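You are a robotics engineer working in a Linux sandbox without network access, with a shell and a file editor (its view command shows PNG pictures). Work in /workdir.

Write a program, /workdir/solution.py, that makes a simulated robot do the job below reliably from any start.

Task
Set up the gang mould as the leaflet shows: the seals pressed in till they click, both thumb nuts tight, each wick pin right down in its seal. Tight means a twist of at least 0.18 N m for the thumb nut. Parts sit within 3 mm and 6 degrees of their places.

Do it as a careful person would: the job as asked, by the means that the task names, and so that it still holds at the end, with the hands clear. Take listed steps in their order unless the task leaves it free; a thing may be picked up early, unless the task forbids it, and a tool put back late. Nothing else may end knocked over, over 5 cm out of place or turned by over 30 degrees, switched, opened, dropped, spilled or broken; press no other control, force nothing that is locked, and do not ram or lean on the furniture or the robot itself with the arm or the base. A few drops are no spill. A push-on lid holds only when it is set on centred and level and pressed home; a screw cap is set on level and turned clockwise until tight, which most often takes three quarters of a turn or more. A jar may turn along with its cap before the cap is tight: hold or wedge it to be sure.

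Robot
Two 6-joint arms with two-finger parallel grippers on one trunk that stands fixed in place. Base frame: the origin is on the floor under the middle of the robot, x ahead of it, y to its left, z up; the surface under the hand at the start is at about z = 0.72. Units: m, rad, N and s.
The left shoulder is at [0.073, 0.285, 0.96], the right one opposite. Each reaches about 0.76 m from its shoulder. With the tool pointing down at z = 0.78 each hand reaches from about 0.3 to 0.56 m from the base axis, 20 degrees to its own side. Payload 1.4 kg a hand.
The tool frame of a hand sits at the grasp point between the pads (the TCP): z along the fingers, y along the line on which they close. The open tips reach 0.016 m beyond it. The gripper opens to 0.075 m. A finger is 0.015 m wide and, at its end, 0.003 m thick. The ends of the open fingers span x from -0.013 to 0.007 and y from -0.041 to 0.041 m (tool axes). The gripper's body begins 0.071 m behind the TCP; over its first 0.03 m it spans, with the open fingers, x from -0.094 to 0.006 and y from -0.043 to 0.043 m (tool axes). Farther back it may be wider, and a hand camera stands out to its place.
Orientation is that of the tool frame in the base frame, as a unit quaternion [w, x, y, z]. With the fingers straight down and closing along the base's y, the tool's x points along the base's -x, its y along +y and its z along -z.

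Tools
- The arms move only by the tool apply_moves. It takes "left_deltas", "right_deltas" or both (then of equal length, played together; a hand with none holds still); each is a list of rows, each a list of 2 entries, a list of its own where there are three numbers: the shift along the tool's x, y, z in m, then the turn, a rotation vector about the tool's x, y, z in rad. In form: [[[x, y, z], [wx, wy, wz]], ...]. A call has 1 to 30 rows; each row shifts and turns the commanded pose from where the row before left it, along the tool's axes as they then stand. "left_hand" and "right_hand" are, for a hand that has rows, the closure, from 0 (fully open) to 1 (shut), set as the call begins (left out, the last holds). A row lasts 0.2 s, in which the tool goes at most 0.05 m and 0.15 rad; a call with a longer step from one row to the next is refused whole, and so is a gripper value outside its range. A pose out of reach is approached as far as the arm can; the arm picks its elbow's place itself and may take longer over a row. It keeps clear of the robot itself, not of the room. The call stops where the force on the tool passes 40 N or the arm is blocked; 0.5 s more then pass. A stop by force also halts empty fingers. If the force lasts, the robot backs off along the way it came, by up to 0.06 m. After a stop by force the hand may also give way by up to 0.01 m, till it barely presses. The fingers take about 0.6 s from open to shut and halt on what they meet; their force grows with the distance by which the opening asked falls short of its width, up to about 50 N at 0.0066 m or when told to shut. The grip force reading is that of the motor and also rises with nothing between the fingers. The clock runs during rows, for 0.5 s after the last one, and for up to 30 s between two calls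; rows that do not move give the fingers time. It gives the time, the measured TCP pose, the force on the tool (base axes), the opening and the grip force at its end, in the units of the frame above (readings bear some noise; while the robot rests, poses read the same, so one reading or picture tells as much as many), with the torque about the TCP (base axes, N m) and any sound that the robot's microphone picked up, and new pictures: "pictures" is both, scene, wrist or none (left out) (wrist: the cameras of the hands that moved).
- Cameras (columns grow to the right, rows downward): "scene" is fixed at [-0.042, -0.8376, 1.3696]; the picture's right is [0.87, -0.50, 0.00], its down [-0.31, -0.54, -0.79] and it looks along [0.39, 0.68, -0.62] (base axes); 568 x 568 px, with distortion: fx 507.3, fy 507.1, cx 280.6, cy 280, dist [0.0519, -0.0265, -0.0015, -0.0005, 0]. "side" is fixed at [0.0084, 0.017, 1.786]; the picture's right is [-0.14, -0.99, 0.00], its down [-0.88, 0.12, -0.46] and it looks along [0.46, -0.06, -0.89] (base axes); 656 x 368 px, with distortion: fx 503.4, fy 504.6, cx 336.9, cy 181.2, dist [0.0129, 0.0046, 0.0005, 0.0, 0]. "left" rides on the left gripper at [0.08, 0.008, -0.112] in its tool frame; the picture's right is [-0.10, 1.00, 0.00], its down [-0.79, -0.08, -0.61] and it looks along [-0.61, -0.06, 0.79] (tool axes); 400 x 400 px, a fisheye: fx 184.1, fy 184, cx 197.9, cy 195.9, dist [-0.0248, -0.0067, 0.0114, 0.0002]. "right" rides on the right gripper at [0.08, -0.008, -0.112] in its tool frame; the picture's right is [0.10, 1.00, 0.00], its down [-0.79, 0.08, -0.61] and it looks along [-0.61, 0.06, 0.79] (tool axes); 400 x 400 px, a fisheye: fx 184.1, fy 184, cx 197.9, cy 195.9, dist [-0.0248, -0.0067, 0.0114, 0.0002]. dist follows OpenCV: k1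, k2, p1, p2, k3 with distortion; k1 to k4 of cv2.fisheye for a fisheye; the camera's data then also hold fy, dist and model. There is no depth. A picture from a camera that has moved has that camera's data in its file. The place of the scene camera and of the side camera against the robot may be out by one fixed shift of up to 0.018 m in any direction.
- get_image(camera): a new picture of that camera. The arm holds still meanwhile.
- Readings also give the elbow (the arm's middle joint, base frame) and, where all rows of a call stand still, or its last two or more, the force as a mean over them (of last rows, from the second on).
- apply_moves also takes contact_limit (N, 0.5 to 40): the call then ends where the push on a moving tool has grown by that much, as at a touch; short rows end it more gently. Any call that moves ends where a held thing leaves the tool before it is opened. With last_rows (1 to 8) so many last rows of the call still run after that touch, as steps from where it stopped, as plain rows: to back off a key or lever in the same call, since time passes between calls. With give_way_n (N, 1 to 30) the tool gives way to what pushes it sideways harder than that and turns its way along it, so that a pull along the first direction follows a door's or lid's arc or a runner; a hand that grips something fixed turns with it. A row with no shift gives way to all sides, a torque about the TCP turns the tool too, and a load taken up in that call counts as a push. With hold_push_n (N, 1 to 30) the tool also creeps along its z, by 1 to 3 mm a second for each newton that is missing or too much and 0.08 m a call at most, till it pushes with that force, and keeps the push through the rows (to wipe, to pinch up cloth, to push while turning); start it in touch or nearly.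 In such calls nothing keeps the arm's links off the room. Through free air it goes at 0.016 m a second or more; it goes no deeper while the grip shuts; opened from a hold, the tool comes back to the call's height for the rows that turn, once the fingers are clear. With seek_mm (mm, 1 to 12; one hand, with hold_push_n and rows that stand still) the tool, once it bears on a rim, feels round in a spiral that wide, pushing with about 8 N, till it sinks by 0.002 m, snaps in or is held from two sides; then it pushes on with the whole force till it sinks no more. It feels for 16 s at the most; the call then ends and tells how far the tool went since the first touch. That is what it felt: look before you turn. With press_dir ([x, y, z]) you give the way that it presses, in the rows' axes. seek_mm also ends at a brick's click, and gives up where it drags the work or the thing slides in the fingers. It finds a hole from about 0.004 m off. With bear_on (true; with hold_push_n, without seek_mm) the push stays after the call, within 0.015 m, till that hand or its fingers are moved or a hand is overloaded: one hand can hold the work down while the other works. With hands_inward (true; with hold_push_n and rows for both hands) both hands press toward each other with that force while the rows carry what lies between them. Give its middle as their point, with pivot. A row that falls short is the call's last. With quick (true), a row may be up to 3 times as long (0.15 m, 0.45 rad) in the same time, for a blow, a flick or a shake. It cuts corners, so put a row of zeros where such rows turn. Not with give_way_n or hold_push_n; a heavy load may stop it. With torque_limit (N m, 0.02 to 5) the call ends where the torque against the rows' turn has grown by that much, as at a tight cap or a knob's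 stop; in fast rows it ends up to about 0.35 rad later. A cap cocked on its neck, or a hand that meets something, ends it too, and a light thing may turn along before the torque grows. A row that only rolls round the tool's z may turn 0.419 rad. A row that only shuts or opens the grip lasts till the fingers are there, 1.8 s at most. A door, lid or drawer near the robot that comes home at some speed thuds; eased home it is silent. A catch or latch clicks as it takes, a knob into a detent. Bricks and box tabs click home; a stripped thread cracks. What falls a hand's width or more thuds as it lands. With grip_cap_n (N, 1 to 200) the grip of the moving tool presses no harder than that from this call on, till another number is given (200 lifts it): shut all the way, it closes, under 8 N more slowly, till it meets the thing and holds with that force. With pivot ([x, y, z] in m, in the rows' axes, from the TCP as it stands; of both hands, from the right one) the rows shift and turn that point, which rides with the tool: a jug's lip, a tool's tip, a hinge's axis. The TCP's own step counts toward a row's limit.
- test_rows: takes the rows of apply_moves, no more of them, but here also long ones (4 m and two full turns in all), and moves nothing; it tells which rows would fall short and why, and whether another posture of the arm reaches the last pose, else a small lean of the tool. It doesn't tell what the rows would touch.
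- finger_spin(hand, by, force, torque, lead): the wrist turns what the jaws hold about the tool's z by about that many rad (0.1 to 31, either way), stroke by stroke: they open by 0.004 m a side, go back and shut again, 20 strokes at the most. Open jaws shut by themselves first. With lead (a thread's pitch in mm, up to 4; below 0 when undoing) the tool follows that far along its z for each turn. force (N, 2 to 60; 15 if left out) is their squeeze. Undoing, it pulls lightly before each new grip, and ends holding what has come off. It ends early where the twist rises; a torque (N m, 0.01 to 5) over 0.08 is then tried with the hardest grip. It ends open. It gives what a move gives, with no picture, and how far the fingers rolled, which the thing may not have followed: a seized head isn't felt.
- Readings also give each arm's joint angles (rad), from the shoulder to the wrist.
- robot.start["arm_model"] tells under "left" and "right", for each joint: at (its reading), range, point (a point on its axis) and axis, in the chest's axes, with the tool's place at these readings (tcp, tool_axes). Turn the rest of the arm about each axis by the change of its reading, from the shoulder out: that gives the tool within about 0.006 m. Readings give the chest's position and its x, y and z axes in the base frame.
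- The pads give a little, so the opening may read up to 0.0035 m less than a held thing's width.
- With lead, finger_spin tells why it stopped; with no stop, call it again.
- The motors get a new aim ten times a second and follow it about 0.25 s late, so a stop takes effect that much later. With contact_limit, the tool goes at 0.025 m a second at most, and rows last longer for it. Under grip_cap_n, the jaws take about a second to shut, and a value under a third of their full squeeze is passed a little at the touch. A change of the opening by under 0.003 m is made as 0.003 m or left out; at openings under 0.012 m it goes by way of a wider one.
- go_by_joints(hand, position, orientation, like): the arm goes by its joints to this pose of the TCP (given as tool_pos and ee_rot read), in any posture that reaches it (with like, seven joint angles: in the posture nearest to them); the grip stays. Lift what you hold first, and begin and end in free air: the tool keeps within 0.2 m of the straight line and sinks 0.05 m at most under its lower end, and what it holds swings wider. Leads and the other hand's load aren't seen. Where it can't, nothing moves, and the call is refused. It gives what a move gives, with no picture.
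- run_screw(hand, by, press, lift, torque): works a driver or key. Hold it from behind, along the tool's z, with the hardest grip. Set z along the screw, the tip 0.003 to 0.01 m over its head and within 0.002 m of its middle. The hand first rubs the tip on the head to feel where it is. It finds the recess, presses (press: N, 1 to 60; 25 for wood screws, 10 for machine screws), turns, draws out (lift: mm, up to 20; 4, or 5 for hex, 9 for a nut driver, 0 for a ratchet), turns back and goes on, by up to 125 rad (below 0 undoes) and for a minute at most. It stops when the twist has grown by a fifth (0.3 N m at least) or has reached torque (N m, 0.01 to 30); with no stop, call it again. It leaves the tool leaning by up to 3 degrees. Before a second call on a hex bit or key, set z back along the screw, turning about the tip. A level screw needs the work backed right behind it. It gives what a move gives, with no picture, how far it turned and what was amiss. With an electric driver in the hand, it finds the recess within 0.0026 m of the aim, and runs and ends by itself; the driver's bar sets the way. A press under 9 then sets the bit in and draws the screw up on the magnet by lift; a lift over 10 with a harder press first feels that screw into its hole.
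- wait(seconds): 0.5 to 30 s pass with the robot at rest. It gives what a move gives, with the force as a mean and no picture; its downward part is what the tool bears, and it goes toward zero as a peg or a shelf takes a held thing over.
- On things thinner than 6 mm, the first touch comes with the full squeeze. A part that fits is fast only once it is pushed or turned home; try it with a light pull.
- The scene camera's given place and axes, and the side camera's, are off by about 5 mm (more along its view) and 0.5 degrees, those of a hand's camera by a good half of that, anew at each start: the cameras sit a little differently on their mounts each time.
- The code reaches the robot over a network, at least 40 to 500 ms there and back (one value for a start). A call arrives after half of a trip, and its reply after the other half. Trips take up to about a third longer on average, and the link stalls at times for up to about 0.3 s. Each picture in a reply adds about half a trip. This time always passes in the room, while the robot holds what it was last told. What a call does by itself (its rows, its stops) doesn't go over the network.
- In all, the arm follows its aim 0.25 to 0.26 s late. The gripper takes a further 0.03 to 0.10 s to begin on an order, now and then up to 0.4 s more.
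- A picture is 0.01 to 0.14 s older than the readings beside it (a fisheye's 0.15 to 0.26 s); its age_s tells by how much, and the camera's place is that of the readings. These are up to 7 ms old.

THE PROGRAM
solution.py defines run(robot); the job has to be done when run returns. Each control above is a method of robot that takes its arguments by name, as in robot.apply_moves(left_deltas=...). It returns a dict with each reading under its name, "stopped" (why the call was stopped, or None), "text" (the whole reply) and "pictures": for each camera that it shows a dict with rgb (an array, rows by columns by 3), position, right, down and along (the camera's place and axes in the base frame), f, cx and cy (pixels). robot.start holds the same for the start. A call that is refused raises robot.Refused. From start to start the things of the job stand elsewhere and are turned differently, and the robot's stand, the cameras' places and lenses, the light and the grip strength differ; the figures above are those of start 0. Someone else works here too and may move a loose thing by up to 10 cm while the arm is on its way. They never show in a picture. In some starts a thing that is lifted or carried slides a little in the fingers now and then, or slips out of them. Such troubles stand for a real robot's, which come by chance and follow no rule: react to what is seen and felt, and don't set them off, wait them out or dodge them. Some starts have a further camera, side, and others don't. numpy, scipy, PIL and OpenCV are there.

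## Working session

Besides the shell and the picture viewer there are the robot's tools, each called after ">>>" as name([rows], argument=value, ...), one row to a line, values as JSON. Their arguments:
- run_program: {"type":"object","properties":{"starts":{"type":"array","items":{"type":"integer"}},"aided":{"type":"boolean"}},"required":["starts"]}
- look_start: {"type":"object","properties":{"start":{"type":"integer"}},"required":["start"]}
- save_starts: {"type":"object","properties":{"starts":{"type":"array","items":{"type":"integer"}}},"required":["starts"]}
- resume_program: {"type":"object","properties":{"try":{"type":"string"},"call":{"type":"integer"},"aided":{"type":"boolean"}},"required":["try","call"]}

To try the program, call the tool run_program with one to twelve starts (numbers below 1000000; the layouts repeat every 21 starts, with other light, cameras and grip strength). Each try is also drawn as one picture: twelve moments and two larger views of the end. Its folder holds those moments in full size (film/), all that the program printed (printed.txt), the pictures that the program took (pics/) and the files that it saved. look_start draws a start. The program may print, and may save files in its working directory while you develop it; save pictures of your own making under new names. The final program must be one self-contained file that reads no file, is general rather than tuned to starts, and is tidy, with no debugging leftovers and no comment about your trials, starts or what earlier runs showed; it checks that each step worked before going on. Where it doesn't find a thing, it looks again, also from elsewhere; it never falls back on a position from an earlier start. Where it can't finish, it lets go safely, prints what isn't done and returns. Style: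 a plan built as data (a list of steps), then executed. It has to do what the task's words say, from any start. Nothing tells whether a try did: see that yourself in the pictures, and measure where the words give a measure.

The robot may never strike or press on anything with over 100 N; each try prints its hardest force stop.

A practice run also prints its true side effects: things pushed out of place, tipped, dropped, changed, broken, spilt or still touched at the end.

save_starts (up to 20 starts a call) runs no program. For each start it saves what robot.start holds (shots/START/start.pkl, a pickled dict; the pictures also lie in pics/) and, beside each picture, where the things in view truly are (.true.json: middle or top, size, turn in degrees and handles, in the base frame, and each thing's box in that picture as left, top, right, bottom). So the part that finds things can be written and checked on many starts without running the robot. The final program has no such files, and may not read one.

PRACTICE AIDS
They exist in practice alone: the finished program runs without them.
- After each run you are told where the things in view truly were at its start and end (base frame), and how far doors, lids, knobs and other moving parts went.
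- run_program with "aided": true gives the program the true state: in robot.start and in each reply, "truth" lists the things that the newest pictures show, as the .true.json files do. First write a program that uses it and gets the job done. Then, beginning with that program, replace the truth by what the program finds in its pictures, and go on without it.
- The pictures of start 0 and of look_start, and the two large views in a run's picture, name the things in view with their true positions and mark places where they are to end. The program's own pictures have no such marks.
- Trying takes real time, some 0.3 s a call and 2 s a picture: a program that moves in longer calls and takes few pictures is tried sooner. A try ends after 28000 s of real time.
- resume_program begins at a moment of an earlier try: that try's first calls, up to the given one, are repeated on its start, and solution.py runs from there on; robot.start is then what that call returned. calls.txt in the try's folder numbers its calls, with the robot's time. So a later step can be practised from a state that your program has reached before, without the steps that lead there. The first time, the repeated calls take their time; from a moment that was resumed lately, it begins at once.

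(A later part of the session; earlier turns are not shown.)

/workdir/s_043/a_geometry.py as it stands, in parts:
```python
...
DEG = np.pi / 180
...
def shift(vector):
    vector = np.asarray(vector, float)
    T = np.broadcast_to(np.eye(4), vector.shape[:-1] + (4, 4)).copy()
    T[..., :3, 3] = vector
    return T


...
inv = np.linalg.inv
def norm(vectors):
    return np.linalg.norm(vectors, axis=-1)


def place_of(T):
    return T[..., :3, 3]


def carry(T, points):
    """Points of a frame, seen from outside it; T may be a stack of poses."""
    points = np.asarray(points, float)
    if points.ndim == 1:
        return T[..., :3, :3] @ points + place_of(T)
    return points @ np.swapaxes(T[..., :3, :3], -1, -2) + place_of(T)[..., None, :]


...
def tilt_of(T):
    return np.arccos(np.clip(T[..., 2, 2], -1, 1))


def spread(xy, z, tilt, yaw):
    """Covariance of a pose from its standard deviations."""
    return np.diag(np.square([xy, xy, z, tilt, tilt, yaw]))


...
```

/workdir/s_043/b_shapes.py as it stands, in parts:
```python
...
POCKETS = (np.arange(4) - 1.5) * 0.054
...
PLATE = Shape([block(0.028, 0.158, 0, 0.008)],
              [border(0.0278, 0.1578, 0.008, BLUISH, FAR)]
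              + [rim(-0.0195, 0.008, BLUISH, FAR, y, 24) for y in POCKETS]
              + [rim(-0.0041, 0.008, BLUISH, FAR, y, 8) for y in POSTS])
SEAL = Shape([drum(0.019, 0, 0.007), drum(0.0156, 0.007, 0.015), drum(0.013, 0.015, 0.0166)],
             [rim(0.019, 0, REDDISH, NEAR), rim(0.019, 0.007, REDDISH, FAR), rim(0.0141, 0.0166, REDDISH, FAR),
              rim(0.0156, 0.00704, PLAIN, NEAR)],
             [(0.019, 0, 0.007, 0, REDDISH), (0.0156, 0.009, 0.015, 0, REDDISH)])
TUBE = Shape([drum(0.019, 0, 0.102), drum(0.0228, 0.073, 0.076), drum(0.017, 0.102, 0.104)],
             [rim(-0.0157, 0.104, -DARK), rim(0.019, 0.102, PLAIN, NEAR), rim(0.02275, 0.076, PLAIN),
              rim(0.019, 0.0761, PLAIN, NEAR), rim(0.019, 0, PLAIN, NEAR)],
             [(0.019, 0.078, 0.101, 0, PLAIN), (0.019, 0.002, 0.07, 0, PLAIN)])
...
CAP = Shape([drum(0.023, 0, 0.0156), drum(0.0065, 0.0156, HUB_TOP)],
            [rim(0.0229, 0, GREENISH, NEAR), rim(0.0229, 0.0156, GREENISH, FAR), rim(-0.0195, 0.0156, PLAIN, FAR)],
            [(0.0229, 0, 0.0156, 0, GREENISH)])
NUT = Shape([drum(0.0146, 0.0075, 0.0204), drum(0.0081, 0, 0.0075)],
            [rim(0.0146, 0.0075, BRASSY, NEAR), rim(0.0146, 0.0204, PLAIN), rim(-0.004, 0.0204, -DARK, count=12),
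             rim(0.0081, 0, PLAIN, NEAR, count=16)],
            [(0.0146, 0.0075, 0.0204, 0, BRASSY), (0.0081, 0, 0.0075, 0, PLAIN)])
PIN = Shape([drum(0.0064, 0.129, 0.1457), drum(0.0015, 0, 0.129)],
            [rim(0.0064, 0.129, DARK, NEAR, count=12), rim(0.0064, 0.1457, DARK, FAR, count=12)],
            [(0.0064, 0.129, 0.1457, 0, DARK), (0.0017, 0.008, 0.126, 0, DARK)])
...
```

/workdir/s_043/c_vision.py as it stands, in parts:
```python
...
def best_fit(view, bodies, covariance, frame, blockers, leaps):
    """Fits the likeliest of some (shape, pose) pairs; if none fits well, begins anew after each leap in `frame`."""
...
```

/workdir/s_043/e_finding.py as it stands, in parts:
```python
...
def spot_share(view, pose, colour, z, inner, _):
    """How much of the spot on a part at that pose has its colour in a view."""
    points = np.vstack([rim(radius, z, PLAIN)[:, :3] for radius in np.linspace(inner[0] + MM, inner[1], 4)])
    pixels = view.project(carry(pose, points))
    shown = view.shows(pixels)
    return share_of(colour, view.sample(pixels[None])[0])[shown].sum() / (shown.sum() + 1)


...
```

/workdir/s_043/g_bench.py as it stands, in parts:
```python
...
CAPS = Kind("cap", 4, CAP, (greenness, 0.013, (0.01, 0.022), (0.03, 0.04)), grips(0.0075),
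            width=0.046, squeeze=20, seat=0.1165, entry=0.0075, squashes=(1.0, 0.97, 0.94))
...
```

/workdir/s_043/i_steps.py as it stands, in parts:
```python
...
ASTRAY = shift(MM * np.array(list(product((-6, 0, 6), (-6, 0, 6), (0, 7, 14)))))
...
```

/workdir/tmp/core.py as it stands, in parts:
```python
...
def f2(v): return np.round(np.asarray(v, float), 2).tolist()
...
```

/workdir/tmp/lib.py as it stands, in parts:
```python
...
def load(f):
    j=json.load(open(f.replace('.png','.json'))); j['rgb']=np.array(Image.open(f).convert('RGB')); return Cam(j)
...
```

View /workdir/tmp/m216.png

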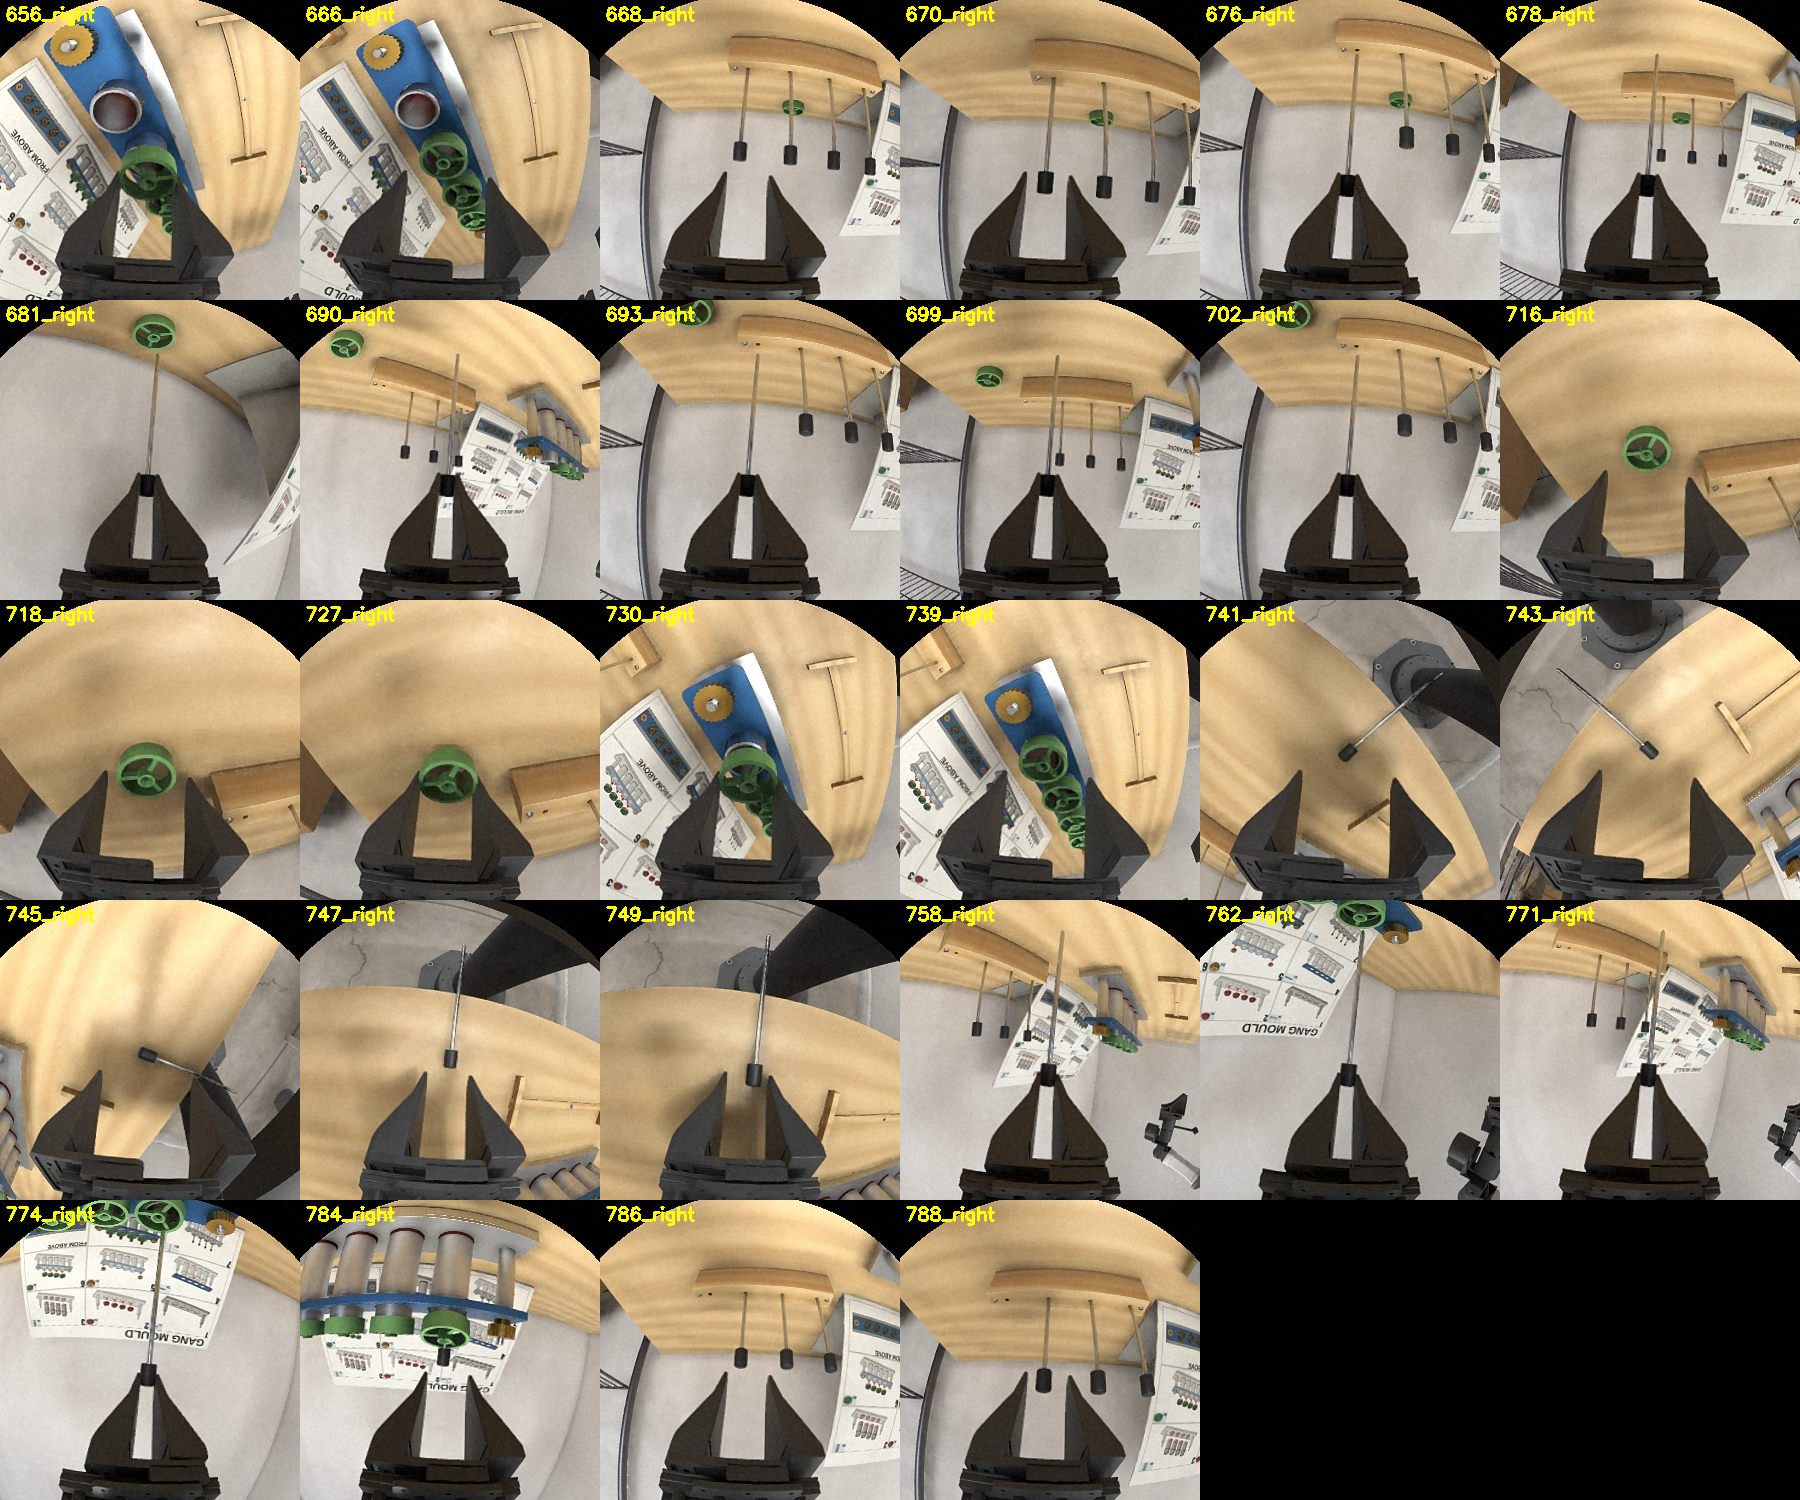

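```bash
cd /workdir && python -c "
import cv2,numpy as np
d='runs/043_start216/pics/'
ims=[cv2.imread(d+f'{n}_right.png') for n in (762,774,784)]
a=[cv2.resize(ims[0][0:130,140:290],None,fx=4,fy=4,interpolation=cv2.INTER_CUBIC),cv2.resize(ims[1][0:130,140:290],None,fx=4,fy=4,interpolation=cv2.INTER_CUBIC),cv2.resize(ims[2][110:240,120:270],None,fx=4,fy=4,interpolation=cv2.INTER_CUBIC)]
cv2.imwrite('tmp/z216.png',np.hstack(a))
"; ls runs/043_start216/film; ls runs/043_start216/pics | tail -12 | tr '\n' ' '; cat s/d_arm.py
```

```text
00_0s.png
01_48s.png
02_99s.png
03_159s.png
04_254s.png
05_391s.png
06_542s.png
07_763s.png
08_944s.png
09_1166s.png
10_1362s.png
11_1620s.png
838_right.json 838_right.png 840_right.json 840_right.png 849_right.json 849_right.png 851_right.json 851_right.png 854_right.json 854_right.png 863_right.json 863_right.png # ---------------------------------------------------------------- one arm

STILL = [[0, 0, 0], [0, 0, 0]]
FULL_OPENING = 0.075
# The balls (x, y, z, radius) that the robot's own guard keeps off its trunk.
GUARDED = MM * np.array([[x, s * y, z, radius] for s in (-1, 1) for x, y, z, radius in (
    (99, 11, -127, 22), (-8, 45, -46, 37), (-59, 29, -226, 38),
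    (-77, 55, -58, 29), (-5, 31, 3, 33), (-16, 0, -161, 46))])
SLACK = np.array([0.008, 0.014, 0.014, 0.012, -0.01, 0.01])  # more than a joint's aim can move before the joint follows
SHAKE = 0.012 * (-0.7) ** np.arange(6)[:, None] * np.array([1, 1, -1, 1, 1, 1])
ERROR_MEAN = np.array([0] * 6 + [0.026, 0, 0.09] + [0, 0, -0.003] + [0, 0, -0.003, 0, 0, 0])
ERROR_SPREAD = np.array([0.06, 0.02, 0.02] + [0.06] * 3 + [0.015, 0.015, 0.04] + [0.03, 0.03, 0.005]
                        + [0.001, 0.001, 0.002] + [0.005] * 3)


class Arm:
    """Moves one arm, and keeps a model of where its hand truly is for given readings.

    `errors` holds the joints' offsets (6), their sag under the hand's weight (3), a shift of the whole
    arm (3) and of the hand on its wrist (6).
    """

    def __init__(self, robot, side):
        self.robot, self.side = robot, side
        self.reading = robot.start
        self.aim = self.command = self.q
        self.closure = 0.0
        self.mount = CAMERA_MOUNT[side]
        self.errors = ERROR_MEAN
        self.sightings = []
        self.nearby = np.eye(4)
        self.part = self.hold = None
        self.weight = 0.0
        self.trails = []
        self.setbacks = []  # tool poses at which something went wrong

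    @property
    def q(self):
        w, x, y, z = self.reading[self.side + "_ee_rot"]
        T = shift(self.reading[self.side + "_tool_pos"])
        T[:3, :3] = Rotation.from_quat([x, y, z, w]).as_matrix()
        return inverse(self.side, T)

    @property
    def opening(self):
        return self.reading[self.side + "_gripper_width"]

    @property
    def holding(self):
        return self.part is not None and abs(self.opening - self.part.kind.width) < 0.006

    def joint_errors(self, q, errors):
        weight = -levers(self.side, q, carry(forward(self.side, q), [-0.044, 0, -0.12]))[..., 2, :]
        return errors[:6] + weight * np.r_[0, errors[6:9], 0, 0]

    def modelled_tool(self, q, errors):
        return shift(errors[9:12]) @ forward(self.side, q + self.joint_errors(q, errors)) @ rigid(errors[12:])

    def tool(self, q=None):
        """The true pose of the tool."""
        return self.nearby @ self.modelled_tool(self.q if q is None else q, self.errors)

    def camera(self, q=None):
        return self.tool(q) @ self.mount

    def joints_for(self, tool):
        """The readings at which the tool truly has these poses."""
        q = inverse(self.side, inv(self.nearby @ shift(self.errors[9:12])) @ tool @ inv(rigid(self.errors[12:])))
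        return q - self.joint_errors(q, self.errors)

    def room(self, q):
        """How far a posture is from the joints' limits and from the robot's trunk; negative if impossible."""
        room = np.array(joint_room(q))
        able = room > -0.1
        centres = carry(forward(self.side, q[able]), GUARDED[:, :3])
        room[able] = np.minimum(room[able], 8 * (TRUNK.distance(centres) - GUARDED[:, 3] - 0.003).min(-1))
        return room

    def calibrate_mount(self, views):
        """Finds the camera's place on the hand from the outline of the fingers."""
        for view in views:
            view.pose = self.mount
        match = fit(views, [(finger_shape(views[0].opening), np.eye(4))], spread(0.003, 0.003, 0.005, 0.005),
                    (8, 6, 4, 3, 2, 1.5, 1, 1), frame=self.mount)
        self.mount = self.mount @ inv(match.pose) @ self.mount
        for view in views:
            view.pose = self.camera(view.q)
            view.mask_hand(self.mount)

    def calibrate(self):
        """Fits `errors` to the camera poses that were measured in pictures."""
        q, measured, noise = (np.array(column) for column in zip(*self.sightings))
        play = np.diag(np.square([0.002, 0.0015, 0.0015, 0.003, 0.002, 0.002]))
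        for _ in range(5):
            back = inv(self.modelled_tool(q, self.errors) @ self.mount)
            misfit = six_of(back @ measured)
            slope = np.stack([six_of(back @ self.modelled_tool(q, self.errors + 1e-5 * step) @ self.mount) / 1e-5
                              for step in np.eye(18)], -1)
            weight = inv(2 * noise + slope[..., :6] @ play @ np.swapaxes(slope[..., :6], 1, 2))
            size = np.einsum("ni,nij,nj->n", misfit, weight, misfit)
            weight /= (1 + size / max(12, 2 * np.median(size)))[:, None, None] ** 2
            pull = np.swapaxes(slope, 1, 2) @ weight
            self.errors = self.errors + np.linalg.solve(
                (pull @ slope).sum(0) + np.diag(ERROR_SPREAD ** -2),
                np.einsum("nij,nj->i", pull, misfit) - (self.errors - ERROR_MEAN) / ERROR_SPREAD ** 2)

    def call(self, control, **arguments):
        try:
            self.reading = control(**arguments)
        except self.robot.Refused as refusal:
            raise Trouble(f"the {self.side} arm refused: {refusal}") from None
        if self.part and "heard: snap" in self.reading["text"]:
            self.part.clicked = True
        return self.reading

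    def send(self, rows, **options):
        options.update({self.side + "_deltas": rows, self.side + "_hand": self.closure})
        return self.call(self.robot.apply_moves, **options)

    def steps(self, path):
        """The shifts and turns of the tool from each posture of a path to the next."""
        poses = forward(self.side, path)
        return six_of(inv(poses[:-1]) @ poses[1:])

    def play(self, aims, rest=0, **options):
        """Gives the motors one aim per row, raised by what the load would pull it down."""
        if np.isnan(aims).any():
            raise Trouble(f"the {self.side} hand cannot reach")
        commands = self.pressing(np.vstack([aims] + [aims[-1]] * rest), TIP, self.weight * Z)
        stops = np.vstack([self.command, commands])
        steps = self.steps(stops) / (3 if options.get("quick") else 1)
        counts = np.maximum(norm(steps[:, :3]) / 0.048, norm(steps[:, 3:]) / 0.145).astype(int) + 1
        stops = np.vstack([stops[0]] + [np.linspace(a, b, n + 1)[1:] for a, b, n in zip(stops, stops[1:], counts)])
        rows = self.steps(stops).reshape(-1, 2, 3).tolist()
        for first in range(0, len(rows), 30):
            reply = self.send(rows[first:first + 30], **options)
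            halted = reply["stopped"] or next((key for key in reply if "as far as" in key), None)
            if halted:
                self.aim = self.command = self.q
                raise Trouble(f"the {self.side} arm stopped: {halted}")
        self.aim, self.command = np.array(aims[-1]), commands[-1]

    def glide(self, path, speed=0.2, rest=0):
        """Follows a path of joint angles from the present aim, with a soft start and stop."""
        path = np.vstack([self.aim, path])
        if np.isnan(path).any():
            raise Trouble(f"the {self.side} hand cannot reach")
        steps = self.steps(path)
        rows = np.r_[0, np.cumsum(np.maximum(norm(steps[:, :3]), 0.33 * norm(steps[:, 3:])) / (0.2 * speed) + 1e-9)]
        count = int(np.ceil(rows[-1])) + (2 if rows[-1] > 2 else 0)
        pace = np.minimum(np.minimum(np.arange(1, count + 1), np.arange(count, 0, -1)), 3)
        marks = np.cumsum(pace) / pace.sum() * rows[-1]
        self.play(np.stack([np.interp(marks, rows, joint) for joint in path.T], 1), rest)

    def anchor(self, q):
        """Goes to these joints by an absolute command, after which the aim is known exactly."""
        T = forward(self.side, q)
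        x, y, z, w = Rotation.from_matrix(T[:3, :3]).as_quat().tolist()
        self.call(self.robot.go_by_joints, hand=self.side, position=place_of(T).tolist(), orientation=[w, x, y, z])
        self.aim = self.command = np.array(q)

    def slide(self, tool, speed=0.08):
        """Takes the tool on a straight line to a true pose."""
        path = self.joints_for(line(self.tool(), tool))
        if self.room(path).min() < min(-0.07, self.room(self.q) - 0.02):
            raise Trouble(f"the {self.side} hand cannot reach")
        self.glide(path + np.linspace(1, 0, len(path) + 1)[1:, None] * (self.aim - self.q), speed)

    def settle(self, tool, tolerance=1.3 * MM):
        """Shakes the friction out of the joints till the finger tips rest where that pose puts them."""
        goal, trails = self.joints_for(tool), []
        while len(trails) < 4 and norm((carry(self.tool(), TIP) - carry(tool, TIP)) * [1, 1, 0.7]) > tolerance:
            aim = goal + np.sum(trails, 0) / (len(trails) + 1)
            with suppress(Trouble):
                self.play(np.vstack([aim + SHAKE, aim]))
            trails.append(aim - self.q)
        note('   settle', len(trails), mm(carry(self.tool(), TIP) - carry(tool, TIP)))  #D

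    @property
    def trail(self):
        """How far the joints have lately stayed behind their aim on the way down."""
        return np.mean(self.trails[-5:], 0) if self.trails else np.zeros(6)

    def come_down(self, tool, rise=0.014):
        """Rises and comes down to a true pose with all joints sliding, so that they trail alike each time."""
        goal = self.joints_for(tool)
        above = self.joints_for(shift(rise * Z) @ tool) - goal
        sense = np.where([0, 1, 1, 1, 0, 0], np.sign(above), np.sign(SLACK))
        start = sense * np.maximum(abs(above), abs(SLACK))
        self.play(goal + self.trail + np.vstack([above, np.outer([1, 0.65, 0.35, 0.12, 0], start)]))
        self.trails.append(self.aim - self.q)

    def go_on_down(self, tool, speed=0.015):
        """Carries on straight down from where `come_down` ended."""
        self.glide(self.joints_for(line(self.tool(self.aim - self.trail), tool)) + self.trail, speed)

    def pressing(self, q, point, force):
        """The aim at which the arm, held at joints q, presses with that force at a point of the tool."""
        lever = levers(self.side, q, carry(forward(self.side, q), point))[..., :3, :]
        return q + (np.asarray(force)[..., None] * lever).sum(-2) / JOINT_STIFFNESS

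    def press(self, q, point, force):
        """Presses down with that force, as straight as the soft joints allow."""
        lever = levers(self.side, q, carry(forward(self.side, q), point))[:3]
        stiffest = np.linalg.solve(lever / JOINT_STIFFNESS @ lever.T, Z)
        for share in np.linspace(0, 1, 6):
            aim = self.pressing(q, point, -force * (share * stiffest / stiffest[2] + (1 - share) * Z))
            lag = six_of(inv(forward(self.side, q)) @ forward(self.side, aim))
            if norm(lag[:3]) < 0.088 and norm(lag[3:]) < 0.22:
                break
        note('   press', force, f2(share), mm(norm(lag[:3])), mm(norm(lag[3:])), f2(stiffest / stiffest[2]))  #D
        self.glide([aim], 0.1)

    def wiggle(self, q, point, down, sideways):
        """Presses down lightly while a sideways push goes round and round and the wrist turns to and fro."""
        rows = np.arange(14)
        swell = np.sin(np.linspace(0.3, np.pi, len(rows)))
        push, angles = sideways * swell, rows * 2 * np.pi / 5
        aims = self.pressing(q, point, np.c_[push * np.cos(angles), push * np.sin(angles), 0 * push - down])
        aims[:, 5] += 0.022 * swell * np.sin(rows * 2 * np.pi / 3.5)
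        self.play(aims)

    def grip(self, force):
        self.closure = 1.0
        self.send([STILL] * 3, grip_cap_n=force)

    def open_to(self, opening):
        self.closure = float(np.clip(1 - opening / FULL_OPENING, 0, 1))

    def snap(self):
        picture = self.send([STILL], pictures="wrist")["pictures"][self.side]
        return View(picture, self.side, self.q, self.opening)
```

View /workdir/tmp/z216.png

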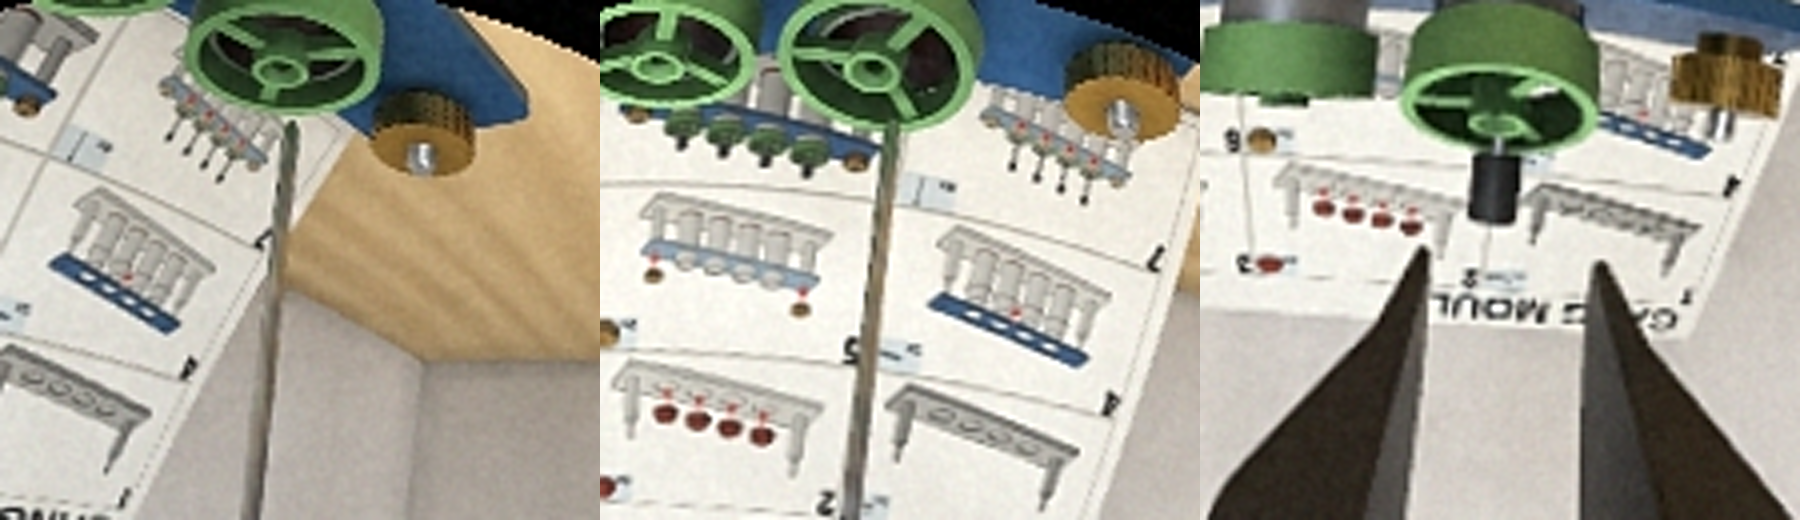

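```bash
cd /workdir && cat tmp/core.py | head -40; cat tmp/pins.py | head -40; ls runs | tail -50 | tr '\n' ' '; grep -n -A32 "^drag" runs/04[01]*/notes.txt runs/039*/notes.txt 2>/dev/null | grep -E "at |aim|over|drag|TROUBLE" | cut -c1-200 | head -40
```

```text
import glob,pickle,sys,os,json,time
for _f in sorted(glob.glob('/workdir/s/[a-x]_*.py')): exec(compile(open(_f).read(),_f,'exec'))
from PIL import Image
def note(*a): pass
def f2(v): return np.round(np.asarray(v, float), 2).tolist()
def mm(v): return np.round(np.asarray(v) * 1000, 1).tolist()
np.set_printoptions(precision=4,suppress=True,linewidth=200)
def save(a,f='/workdir/tmp/a.png'): Image.fromarray(np.clip(a,0,255).astype(np.uint8)).save(f)
def up(a,k): return cv2.resize(a,None,fx=k,fy=k,interpolation=cv2.INTER_CUBIC)
def tile(ims,cols):
    h=max(i.shape[0] for i in ims); w=max(i.shape[1] for i in ims); rows=(len(ims)+cols-1)//cols
    W=np.zeros((rows*h,cols*w,3),np.uint8)
    for k,i in enumerate(ims): W[k//cols*h:k//cols*h+i.shape[0],k%cols*w:k%cols*w+i.shape[1]]=i
    return W
def read_q(r,side):
    w,x,y,z=r[side+'_ee_rot']; T=shift(r[side+'_tool_pos']); T[:3,:3]=Rotation.from_quat([x,y,z,w]).as_matrix(); return inverse(side,T)
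def views_of(run,skip=1):
    out=[];last={}
    for e in pickle.load(open(run+'/log.pkl','rb'))[:]:
        r=e[2]; last={**last,**r}
        if skip: skip-=1; continue
        for n,p in r.get('pictures',{}).items():
            if n in SHOULDER: out.append(View(p,n,read_q(last,n),last[n+'_gripper_width']))
    return out
def pinhole(v,target,half,n=400,things=(),blockers=(),upv=Z):
    "upright pinhole crop around a point, with model edges drawn"
    z=np.array(target,float)-v.eye; d=norm(z); z/=d; x=np.cross(z,upv); x/=norm(x); y=np.cross(z,x)
    t=half/d*np.linspace(-1,1,n)
    im=np.clip(cv2.remap(v.rgb,v.project(v.eye+z+t[None,:,None]*x+t[:,None,None]*y).astype(np.float32),None,cv2.INTER_LANCZOS4),0,255)
    for shape,pose in things:
        P=visible_edges(v,shape,pose,blockers)[0]-v.eye
        for u in (np.c_[P@x,P@y]/(P@z)[:,None]/(half/d)+1)*(n-1)/2:
            if np.all(abs(u)<1e4): cv2.circle(im,(int(round(u[0]*16)),int(round(u[1]*16))),14,(0,255,255),-1,cv2.LINE_AA,4)
    return im
def loadv(run):
    D,plate,base=pickle.load(open(run+'/views.pkl','rb')); V=[]
    for d in D: v=object.__new__(View); v.__dict__=d; V.append(v)
    return V,plate,base
def truths(s):
    out={}
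import glob,re,sys,ast,numpy as np
rows=[]
for d in sorted(glob.glob('runs/02[89]_start*')+glob.glob('runs/03[2-9]_start*')):
    L=open(d+'/notes.txt').read().split('\n')
    cur=None
    for l in L:
        if l.startswith('move pin'): m=l.split(); cur=[d[5:],int(float(m[4].strip(','))),[],[]]; rows.append(cur)
        elif l.startswith(('move','drag','== ck','TROUBLE')): cur=None
        if not cur: continue
        if l.startswith('   at'):
            v=[ast.literal_eval(x) for x in re.findall(r'\[[^\]]*\]',l)]
            (cur[2] if l.endswith('-8.0') else cur[3]).append(v[0]+[round(float(np.hypot(*v[2][:2])),1),v[2][2]])
print(len(rows))
A=np.array([r[2][0] for r in rows if len(r[2])==1]); print('first peck ok',len(A),np.round(np.percentile(A,[0,5,50,95,100],axis=0),1))
for k in range(3):
    B=np.array([r[3][k] for r in rows if len(r[3])>k]); print(k,len(B),np.round(np.percentile(np.c_[B,np.hypot(B[:,0],B[:,1])],[0,5,50,95,99,100],axis=0),1))
for r in rows:
    if len(r[2])>1 or len(r[3])>3 or (len(r[3])>1 and r[3][1][2]>1): print(r)
032_start162 032_start163 032_start164 032_start165 032_start166 032_start167 032_start173 032_start175 032_start178 033_start163 034_start173 035_start167 036_start166 037_start161 038_start182 038_start185 038_start186 038_start187 038_start188 038_start189 038_start193 038_start195 038_start196 038_start197 038_start198 038_start199 039_start195 040_start182 041_start193 042_start201 042_start202 042_start203 042_start204 042_start205 042_start206 042_start207 042_start208 042_start209 042_start210 042_start211 042_start212 043_start213 043_start214 043_start215 043_start216 043_start217 043_start218 043_start219 043_start220 043_start221 runs/040_start182/notes.txt:2:drag [1.96, 45.0, 0.0, 0.0] [611.7, -244.8, 724.0] [[96.4, -5.7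, 0.0], [55.0, -140.0, 0.0], [-45.0, -150.0, 0.0]]
runs/040_start182/notes.txt-17-   aim [0.0, 0.0, 0.0]
runs/040_start182/notes.txt-18-   over [0.4, 0.7, 0.8] [-2.8, -3.4, 5.6]
runs/040_start182/notes.txt-19-   at [1.1, 0.8, -10.5] [-3.3, 0.2] [1.9, -0.6, 0.6] 11.4 need -8.0
runs/040_start182/notes.txt-25-   aim [-3.0, 0.5, 0.0]
runs/040_start182/notes.txt-26-   over [-1.3, -1.2, 0.6] [0.7, 7.1, -3.6]
runs/040_start182/notes.txt-27-   over [-0.1, -1.8, -1.5] [-1.9, 2.8, -2.4]
runs/040_start182/notes.txt-28-   over [-1.1, 0.6, -2.2] [-5.2, 4.5, -1.1]
runs/040_start182/notes.txt-29-   over [-0.3, 0.5, -0.5] [1.6, 1.8, -1.0]
runs/040_start182/notes.txt-30-   at [6.2, 1.4, -3.4] [-19.2, -5.1] [-0.3, 0.6, 2.7] 11.4 need -8.0
runs/040_start182/notes.txt-31-   at [3.6, 2.2, -3.6] [-13.1, -1.0] [1.4, 0.1, 3.7] 11.7 need -8.0
runs/040_start182/notes.txt-32-   aim [-6.0, 0.2, 0.0]
runs/040_start182/notes.txt-33-   over [-0.6, 0.0, -0.3] [-1.0, 4.4, 0.2]
runs/040_start182/notes.txt-34-   at [4.0, -0.4, -8.9] [-10.8, 1.3] [-1.7, -0.4, 0.9] 11.7 need -8.0
runs/041_start193/notes.txt:2:drag [2.16, 45.0, 0.0, 0.0] [595.7, -316.0, 724.0] [[102.1, 32.5, 0.0], [55.0, -140.0, 0.0], [-45.0, -150.0, 0.0]]
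runs/041_start193/notes.txt-17-   aim [0.0, 0.0, 0.0]
runs/041_start193/notes.txt-18-   over [-1.6, -1.3, 1.2] [-4.6, 4.9, -4.3]
runs/041_start193/notes.txt-19-   over [1.2, -0.3, 0.8] [-1.4, -3.9, -0.8]
runs/041_start193/notes.txt-20-   at [7.4, -0.0, -0.6] [-25.3, 3.1] [2.0, 0.2, 1.5] 11.5 need -8.0
runs/041_start193/notes.txt-21-   at [6.3, 1.4, -0.7] [-14.3, -2.9] [12.1, 0.2, 3.7] 11.5 need -8.0
runs/041_start193/notes.txt-22-   aim [-3.0, 0.0, 0.0]
runs/041_start193/notes.txt-23-   over [3.7, 0.6, 5.9] [-2.0, -16.5, 1.3]
runs/041_start193/notes.txt-24-   over [1.2, 1.4, 4.9] [0.9, -8.3, 4.5]
runs/041_start193/notes.txt-25-   over [1.3, 1.2, 3.4] [0.9, -8.3, 4.5]
runs/041_start193/notes.txt-26-   over [2.0, 0.8, 4.1] [-0.2, -10.2, 1.9]
runs/041_start193/notes.txt-27-   at [1.9, 0.8, -7.8] [-8.3, -3.8] [-5.2, -0.2, -0.3] 11.5 need -8.0
runs/041_start193/notes.txt-28-   at [-11.4, -0.9, -18.9] [41.5, -5.5] [-3.3, 0.8, 0.7] 11.5 need -8.0
runs/041_start193/notes.txt:64:drag [2.38, 45.0, 30.0, -20.0] [596.0, -270.4, 724.0] [[92.8, 32.9, 0.0], [55.0, -140.0, 0.0], [-45.0, -150.0, 0.0]]
runs/041_start193/notes.txt-79-   aim [0.0, 0.0, 0.0]
runs/041_start193/notes.txt-80-   over [-0.9, -1.1, -1.7] [-0.9, -0.6, -0.5]
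runs/041_start193/notes.txt-81-   over [0.8, -0.7, 2.2] [4.3, -4.1, -0.8]
runs/041_start193/notes.txt-82-   at [-0.3, -0.1, -10.1] [-5.4, -2.6] [2.7, -0.2, -0.1] 11.8 need -8.0
runs/041_start193/notes.txt-88-   aim [3.0, 1.0, 0.0]
runs/041_start193/notes.txt-89-   over [0.1, -0.7, -0.7] [-2.4, -3.7, 3.3]
runs/041_start193/notes.txt-90-   at [-1.5, -0.1, -13.7] [3.9, -2.9] [0.6, -0.3, 0.2] 11.8 need -8.0
runs/041_start193/notes.txt-91-   at [-1.2, 0.3, 0.7] [6.2, -4.1] [0.0, 1.0, 0.9] 11.8 need 4.0
runs/039_start195/notes.txt:2:drag [3.23, 55.0, -10.0, 30.0] [568.4, -355.4, 724.0] [[172.1, 3.9, 0.0], [55.0, -140.0, 0.0], [-45.0, -150.0, 0.0]]
runs/039_start195/notes.txt-17-   aim [0.0, 0.0, 0.0]
runs/039_start195/notes.txt-18-   over [-2.6, 1.7, -3.5] [4.4, 6.8, 3.4]
runs/039_start195/notes.txt-19-   over [-1.0, 1.3, 0.2] [-1.4, 1.9, -1.2]
```

```bash
cd /workdir && cat s/e_finding.py | sed -n 1,212p
```

```text
# ---------------------------------------------------------------- finding things

CELL = 2 * MM
GRID = np.stack(np.meshgrid(np.arange(0.15, 0.85, CELL), np.arange(-0.68, 0.62, CELL), indexing="ij"), -1)


def top_view(view, z):
    """The picture laid onto a level plane, and which of its cells the picture shows."""
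    pixels = view.project(np.concatenate([GRID, np.full(GRID.shape[:2] + (1,), z)], -1))
    return view.sample(pixels), view.shows(pixels)


def find_plate(views, z):
    """A first pose of the plate at about that height: the blue strip that most views agree on."""
    votes, seen = np.zeros(GRID.shape[:2], np.float32), np.ones(GRID.shape[:2], np.float32)
    for view in views:
        colours, shown = top_view(view, z + 0.008)
        votes += shown & (colours @ BLUISH > 15)
        seen += shown
    best = (0, None)
    for yaw in np.arange(-40, 41, 2) * DEG:
        offsets = np.stack(np.meshgrid(*[np.arange(-90, 91) * CELL] * 2, indexing="ij"), -1)
        local = offsets @ turn(2, yaw)[:2, :2]
        strip = np.exp(-(local[..., 0] / 0.03) ** 2) * (abs(local[..., 1]) < 0.165)
        score = cv2.filter2D(votes / seen, -1, strip / strip.sum(), borderType=cv2.BORDER_CONSTANT)
        if score.max() > best[0]:
            best = score.max(), standing(*GRID.reshape(-1, 2)[score.argmax()], z, yaw)
    if best[0] < 0.1:
        raise Trouble("the plate is not in view")
    return best[1]


def find_base(views, plate):
    """The grey strip that lies beside the plate."""
    trials = plate @ standing(*np.array(list(product(np.arange(-0.1, 0.28, 0.005), np.arange(-0.1, 0.11, 0.02),
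                                                     [TABLE - PLATE_REST], np.arange(-12, 13, 4) * DEG))).T)
    trials = trials[abs(carry(inv(plate), place_of(trials))[:, 0]) > 0.06]
    pose = trials[contrast(views, BASE, trials, 5 * MM, 40).argmax()]
    trials = pose @ standing(*np.array(list(product(np.arange(-4, 5, 2) * MM, np.arange(-60, 61, 3) * MM, [0],
                                                    np.arange(-3, 4) * DEG))).T)
    pose = trials[contrast(views, BASE, trials).argmax()]
    match = fit(views, [(BASE, pose)], spread(0.005, 1e-5, 1e-5, 0.02), (3, 2, 1.5, 1, 1))
    if match.support < 0.3:
        raise Trouble("the base is not in view")
    return match.pose


def aim_roughly(view, shape, pose):
    """Turns a view's camera so that the shape lands on its image."""
    for reach, step, width in ((8, 1.0, 5 * MM), (1, 0.5, 3 * MM)):
        angles = np.arange(-reach, reach + 0.1, step) * DEG
        turns = rigid([[0, 0, 0, a, b, 0] for a, b in product(angles, angles)])
        best = contrast([view], shape, view.pose @ turns @ inv(view.pose) @ pose, width).argmax()
        view.pose = view.pose @ inv(turns[best])


def sight(view, landmarks, slack, scales, blockers=()):
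    """Corrects a view's camera pose by the landmarks in it; `slack` is how far it may be out (m, rad)."""
    covariance = spread(slack[0], slack[0], slack[1], slack[1])
    match = fit([view], landmarks, covariance, scales, view.pose, blockers)
    if match.support < 0.65:
        wider = fit([view], landmarks, 4 * covariance, (6, 4, *scales), view.pose, blockers)
        match = wider if wider.support > max(match.support + 0.15, 0.6) else match
    if match.support < 0.4 or match.count * match.support < 40:
        return None
    view.pose = view.pose @ inv(match.pose) @ view.pose
    return match


def calibrate(arm, views, landmarks, rough):
    """Calibrates an arm by views of landmarks, and gives the views their true poses."""
    arm.sightings = []
    for view in views:
        view.pose = arm.camera(view.q)
        if rough:
            aim_roughly(view, *landmarks[0])
        match = sight(view, landmarks, (0.01, 0.04), (6, 5, 4, 3, 2, 1.5, 1) if rough else (3, 2, 1.5, 1, 1))
        if match:
            arm.sightings.append((view.q, view.pose, match.covariance))
    if len(arm.sightings) < 3:
        raise Trouble(f"the {arm.side} camera does not show the mould well enough")
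    arm.calibrate()
    for view in views:
        view.pose = arm.camera(view.q)
        sight(view, landmarks, (0.001, 0.002), (2, 1.5, 1), ())


def find_leaflet(views, base):
    """The white card that leans behind the base."""
    pose = base
    for xs, ys, yaws, reach in ((np.arange(50, 240, 8), np.arange(-150, 151, 15), np.arange(-15, 16, 3), 8 * MM),
                                (np.arange(-8, 9, 2), np.arange(-15, 16, 3), np.arange(-2, 3), 3 * MM)):
        trials = pose @ standing(*np.array(list(product(xs * MM, ys * MM, [0], yaws * DEG))).T)
        pose = trials[contrast(views, LEAFLET, trials @ LEAFLET_LEAN, reach, 40).argmax()]
    return pose @ LEAFLET_LEAN


def redness(r, g, b):
    return (r - g - 0.45) / 0.3


def greenness(r, g, b):
    return (g - np.maximum(r, b) - 0.02) / 0.1


def blueness(r, g, b):
    return (b - r - 0.1) / 0.3


def brassiness(r, g, b):
    return (g - b - 0.3) / 0.6


def greyness(r, g, b):
    return (0.45 - abs(r - b) - abs(r - g)) / 0.2


def darkness(r, g, b):
    return 5.0 - np.maximum(np.maximum(r, g), b)


def share_of(colour, pixels):
    """How far RGB values have one of the colours above, from 0 to 1."""
    return np.clip(colour(*np.moveaxis(np.log(np.maximum(pixels, 0) + 8), -1, 0)), 0, 1)


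def ring_mean(image, radii):
    cells = int(radii[1] / CELL) + 1
    distance = norm(np.stack(np.meshgrid(*[np.arange(-cells, cells + 1) * CELL] * 2), -1))
    ring = ((distance >= radii[0]) & (distance < radii[1])).astype(np.float32)
    return cv2.filter2D(image.astype(np.float32), -1, ring / ring.sum(), borderType=cv2.BORDER_CONSTANT)


def spot_map(views, colour, z, inner, outer):
    """For each cell, how clearly the views show a round spot of a colour at that height."""
    total, weight = 0, 0.15
    for view in views:
        picture, shown = top_view(view, z)
        marked = share_of(colour, picture) * shown
        seen_in, seen_out = ring_mean(shown, inner), ring_mean(shown, outer)
        trust = (seen_in > 0.8) * (seen_out > 0.6) / (1 + (norm(GRID - view.eye[:2]) / (view.eye[2] - z)) ** 2)
        spot = ring_mean(marked, inner) / (seen_in + 1e-6) - 1.3 * ring_mean(marked, outer) / (seen_out + 1e-6)
        total, weight = total + trust * spot, weight + trust
    return total / weight


def spot_share(view, pose, colour, z, inner, _):
    """How much of the spot on a part at that pose has its colour in a view."""
    points = np.vstack([rim(radius, z, PLAIN)[:, :3] for radius in np.linspace(inner[0] + MM, inner[1], 4)])
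    pixels = view.project(carry(pose, points))
    shown = view.shows(pixels)
    return share_of(colour, view.sample(pixels[None])[0])[shown].sum() / (shown.sum() + 1)


def best_spots(scores, count, floor):
    scores, spots = scores.copy(), []
    while len(spots) < count and scores.max() > floor:
        spots.append(GRID.reshape(-1, 2)[scores.argmax()])
        scores[norm(GRID - spots[-1]) < 0.033] = 0
    return spots


def fit_tumbled(keys, shape, pose, blockers):
    """Fits a part that may lie any way up to keyed views."""
    frame = shift(carry(pose, shape.middle * Z))
    match = fit(keys, [(shape, pose)], spread(0.005, 0.0003, 0.02, 0.1), (5, 4, 3, 2, 1.5), frame, blockers)
    match.pose = match.pose @ inv(frame) @ pose
    return match


def ways_of_lying(views, kind, foot, blockers):
    """The poses in which a fallen part may rest near `foot`, each with how well it agrees with the views."""
    shape, keys, ways = kind.shape, [view.keyed(kind.key) for view in views], []
    tube, slack = kind.name == "tube", spread(0.0007, 0.0007, 0.001, 0.001)
    along = np.arange(-9, 82 if tube else 10, 3) * MM
    offsets = shift(list(product(along, np.arange(-9, 10, 3) * MM, [0])))
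    for tilt in np.array(kind.rests) * DEG:
        yaws = np.linspace(0, 2 * np.pi, 2 * int((shape.length + 0.015) * np.sin(tilt) / 0.003) or 1, endpoint=False)
        trials = standing(*foot, yaws)[:, None] @ offsets @ shape.lying(tilt)
        scores = np.array([contrast(keys, shape, poses, min(shape.solids[:, 4].min(), 3 * MM), 60) for poses in trials])
        best = scores.max(1).argmax()
        for k in {best, (best + len(yaws) // 2) % len(yaws)}:
            pose, agreement = fit_tumbled(keys, shape, trials[k, scores[k].argmax()], blockers).pose, []
            for view, key in zip(views, keys):
                match = fit([key], [(shape, pose)], slack, (3, 2, 1.5, 1), None, blockers)
                mark = collar_shows(view, match.pose) if tube else hole_shows(view, match.pose, shape.holes)
                agreement.append(0.5 * match.support + contrast([key], shape, pose[None], 1.5 * MM)[0] + 0.3 * mark)
            ways.append((np.mean(agreement), pose))
    return sorted(ways, key=lambda way: -way[0])


def find_rack(scores):
    """The place where four pin heads stand in a row."""
    best = (0, None)
    for yaw in np.arange(-30, 31) * DEG:
        holes = carry(turn(2, yaw), RACK_HOLES[:, None] * Y)[:, :2] / CELL
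        shifts = [np.array([[1, 0, -j], [0, 1, -i]]) for i, j in holes]
        row = np.min([cv2.warpAffine(scores, matrix, scores.shape[::-1]) for matrix in shifts], 0)
        if row.max() > best[0]:
            best = row.max(), standing(*GRID.reshape(-1, 2)[row.argmax()], TABLE, yaw)
    if best[0] < 0.2:
        raise Trouble("the pins are not in view")
    return best[1]


def find_hole(view, mouth):
    """The pose of a mouth, moved level onto the dark spot that the view shows near it."""
    offsets = np.stack(np.meshgrid(*[np.arange(-7, 7.1, 0.5) * MM] * 2, [0]), -1)[:, :, 0]
    light = cv2.GaussianBlur(view.sample(view.project(place_of(mouth) + offsets)).sum(-1), (0, 0), 2)
    return shift(offsets.reshape(-1, 3)[light.argmin()] * (light.min() < 0.75 * np.median(light))) @ mouth
```

```bash
cd /workdir && cat > tmp/capchk.py <<'EOF'
exec(open('/workdir/tmp/core.py').read())
import re
SH={'seal':SEAL,'tube':TUBE,'plate':PLATE,'nut':NUT,'cap':CAP,'pin':PIN}
def views(run):
    out={}
    with open(run+'/views.pk','rb') as f:
        while True:
            try: n,d,mount,parts,base=pickle.load(f)
            except EOFError: return out
            out[n]=(d,mount,parts,base)
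rows=[]
for run in sorted(glob.glob('runs/038_start*')+glob.glob('runs/032_start*')):
    L=open(run+'/notes.txt').read().split('\n'); V=None
    for i,l in enumerate(L):
        if l.startswith('  seen pin'):
            V=V or views(run)
            n=int(L[i-1].split()[1]); d,mount,parts,base=V[n]
            v=object.__new__(View); v.__dict__=dict(d); v.rgb=cv2.imdecode(d['rgb'],1); v.clear=cv2.imdecode(d['clear'],0)
            bodies=[(k,SH[k],p) for k,p in parts]
            tip=carry(v.pose@inv(mount),[0,0,0.05])
            y=POCKETS[np.argmin([norm((place_of(base@shift([0,y,0]))-tip)[:2]) for y in POCKETS])]
            seat=base@shift([0,y,CAPS.seat])
            me=min((b for b in bodies if b[0]=='cap'),key=lambda b:norm(place_of(b[2]-seat)))
            frame=seat@shift(0.013*Z)
            m=best_fit(v,[(CAP,seat)],spread(0.002,0.002,0.03,1e-5),frame,[(s,p) for k,s,p in bodies if p is not me[2]],ASTRAY)
            pose,off=m.pose@shift(-0.013*Z),place_of(m.pose-frame); ray=place_of(frame)-v.eye; o2=off-0.6*ray*(off@ray)/(ray@ray)
            sh=spot_share(v,pose,*CAPS.spot)
            rows.append([m.count,m.support,sh,norm(o2)*1e3,tilt_of(pose)/DEG,np.arccos(-(v.pose@inv(mount))[2,2])/DEG])
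            if m.support<0.6 or norm(o2)>0.002 or sh<0.2: print(run,n,f2(rows[-1]))
print(len(rows)); print(np.percentile(rows,[0,5,50,95,100],axis=0))
EOF
python tmp/capchk.py; grep -h "locate cap" runs/038*/notes.txt | wc -l
```

```text
92
[[43.      0.6977  0.6232  0.1006  0.065  14.4361]
 [47.      0.7928  0.6717  0.2904  0.135  18.3712]
 [52.      0.9038  0.8887  0.5203  0.3879 29.6475]
 [53.      0.9704  0.9912  1.0623  0.899  48.9792]
 [56.      0.9811  0.9922  1.7813  1.3322 67.2561]]
155
```

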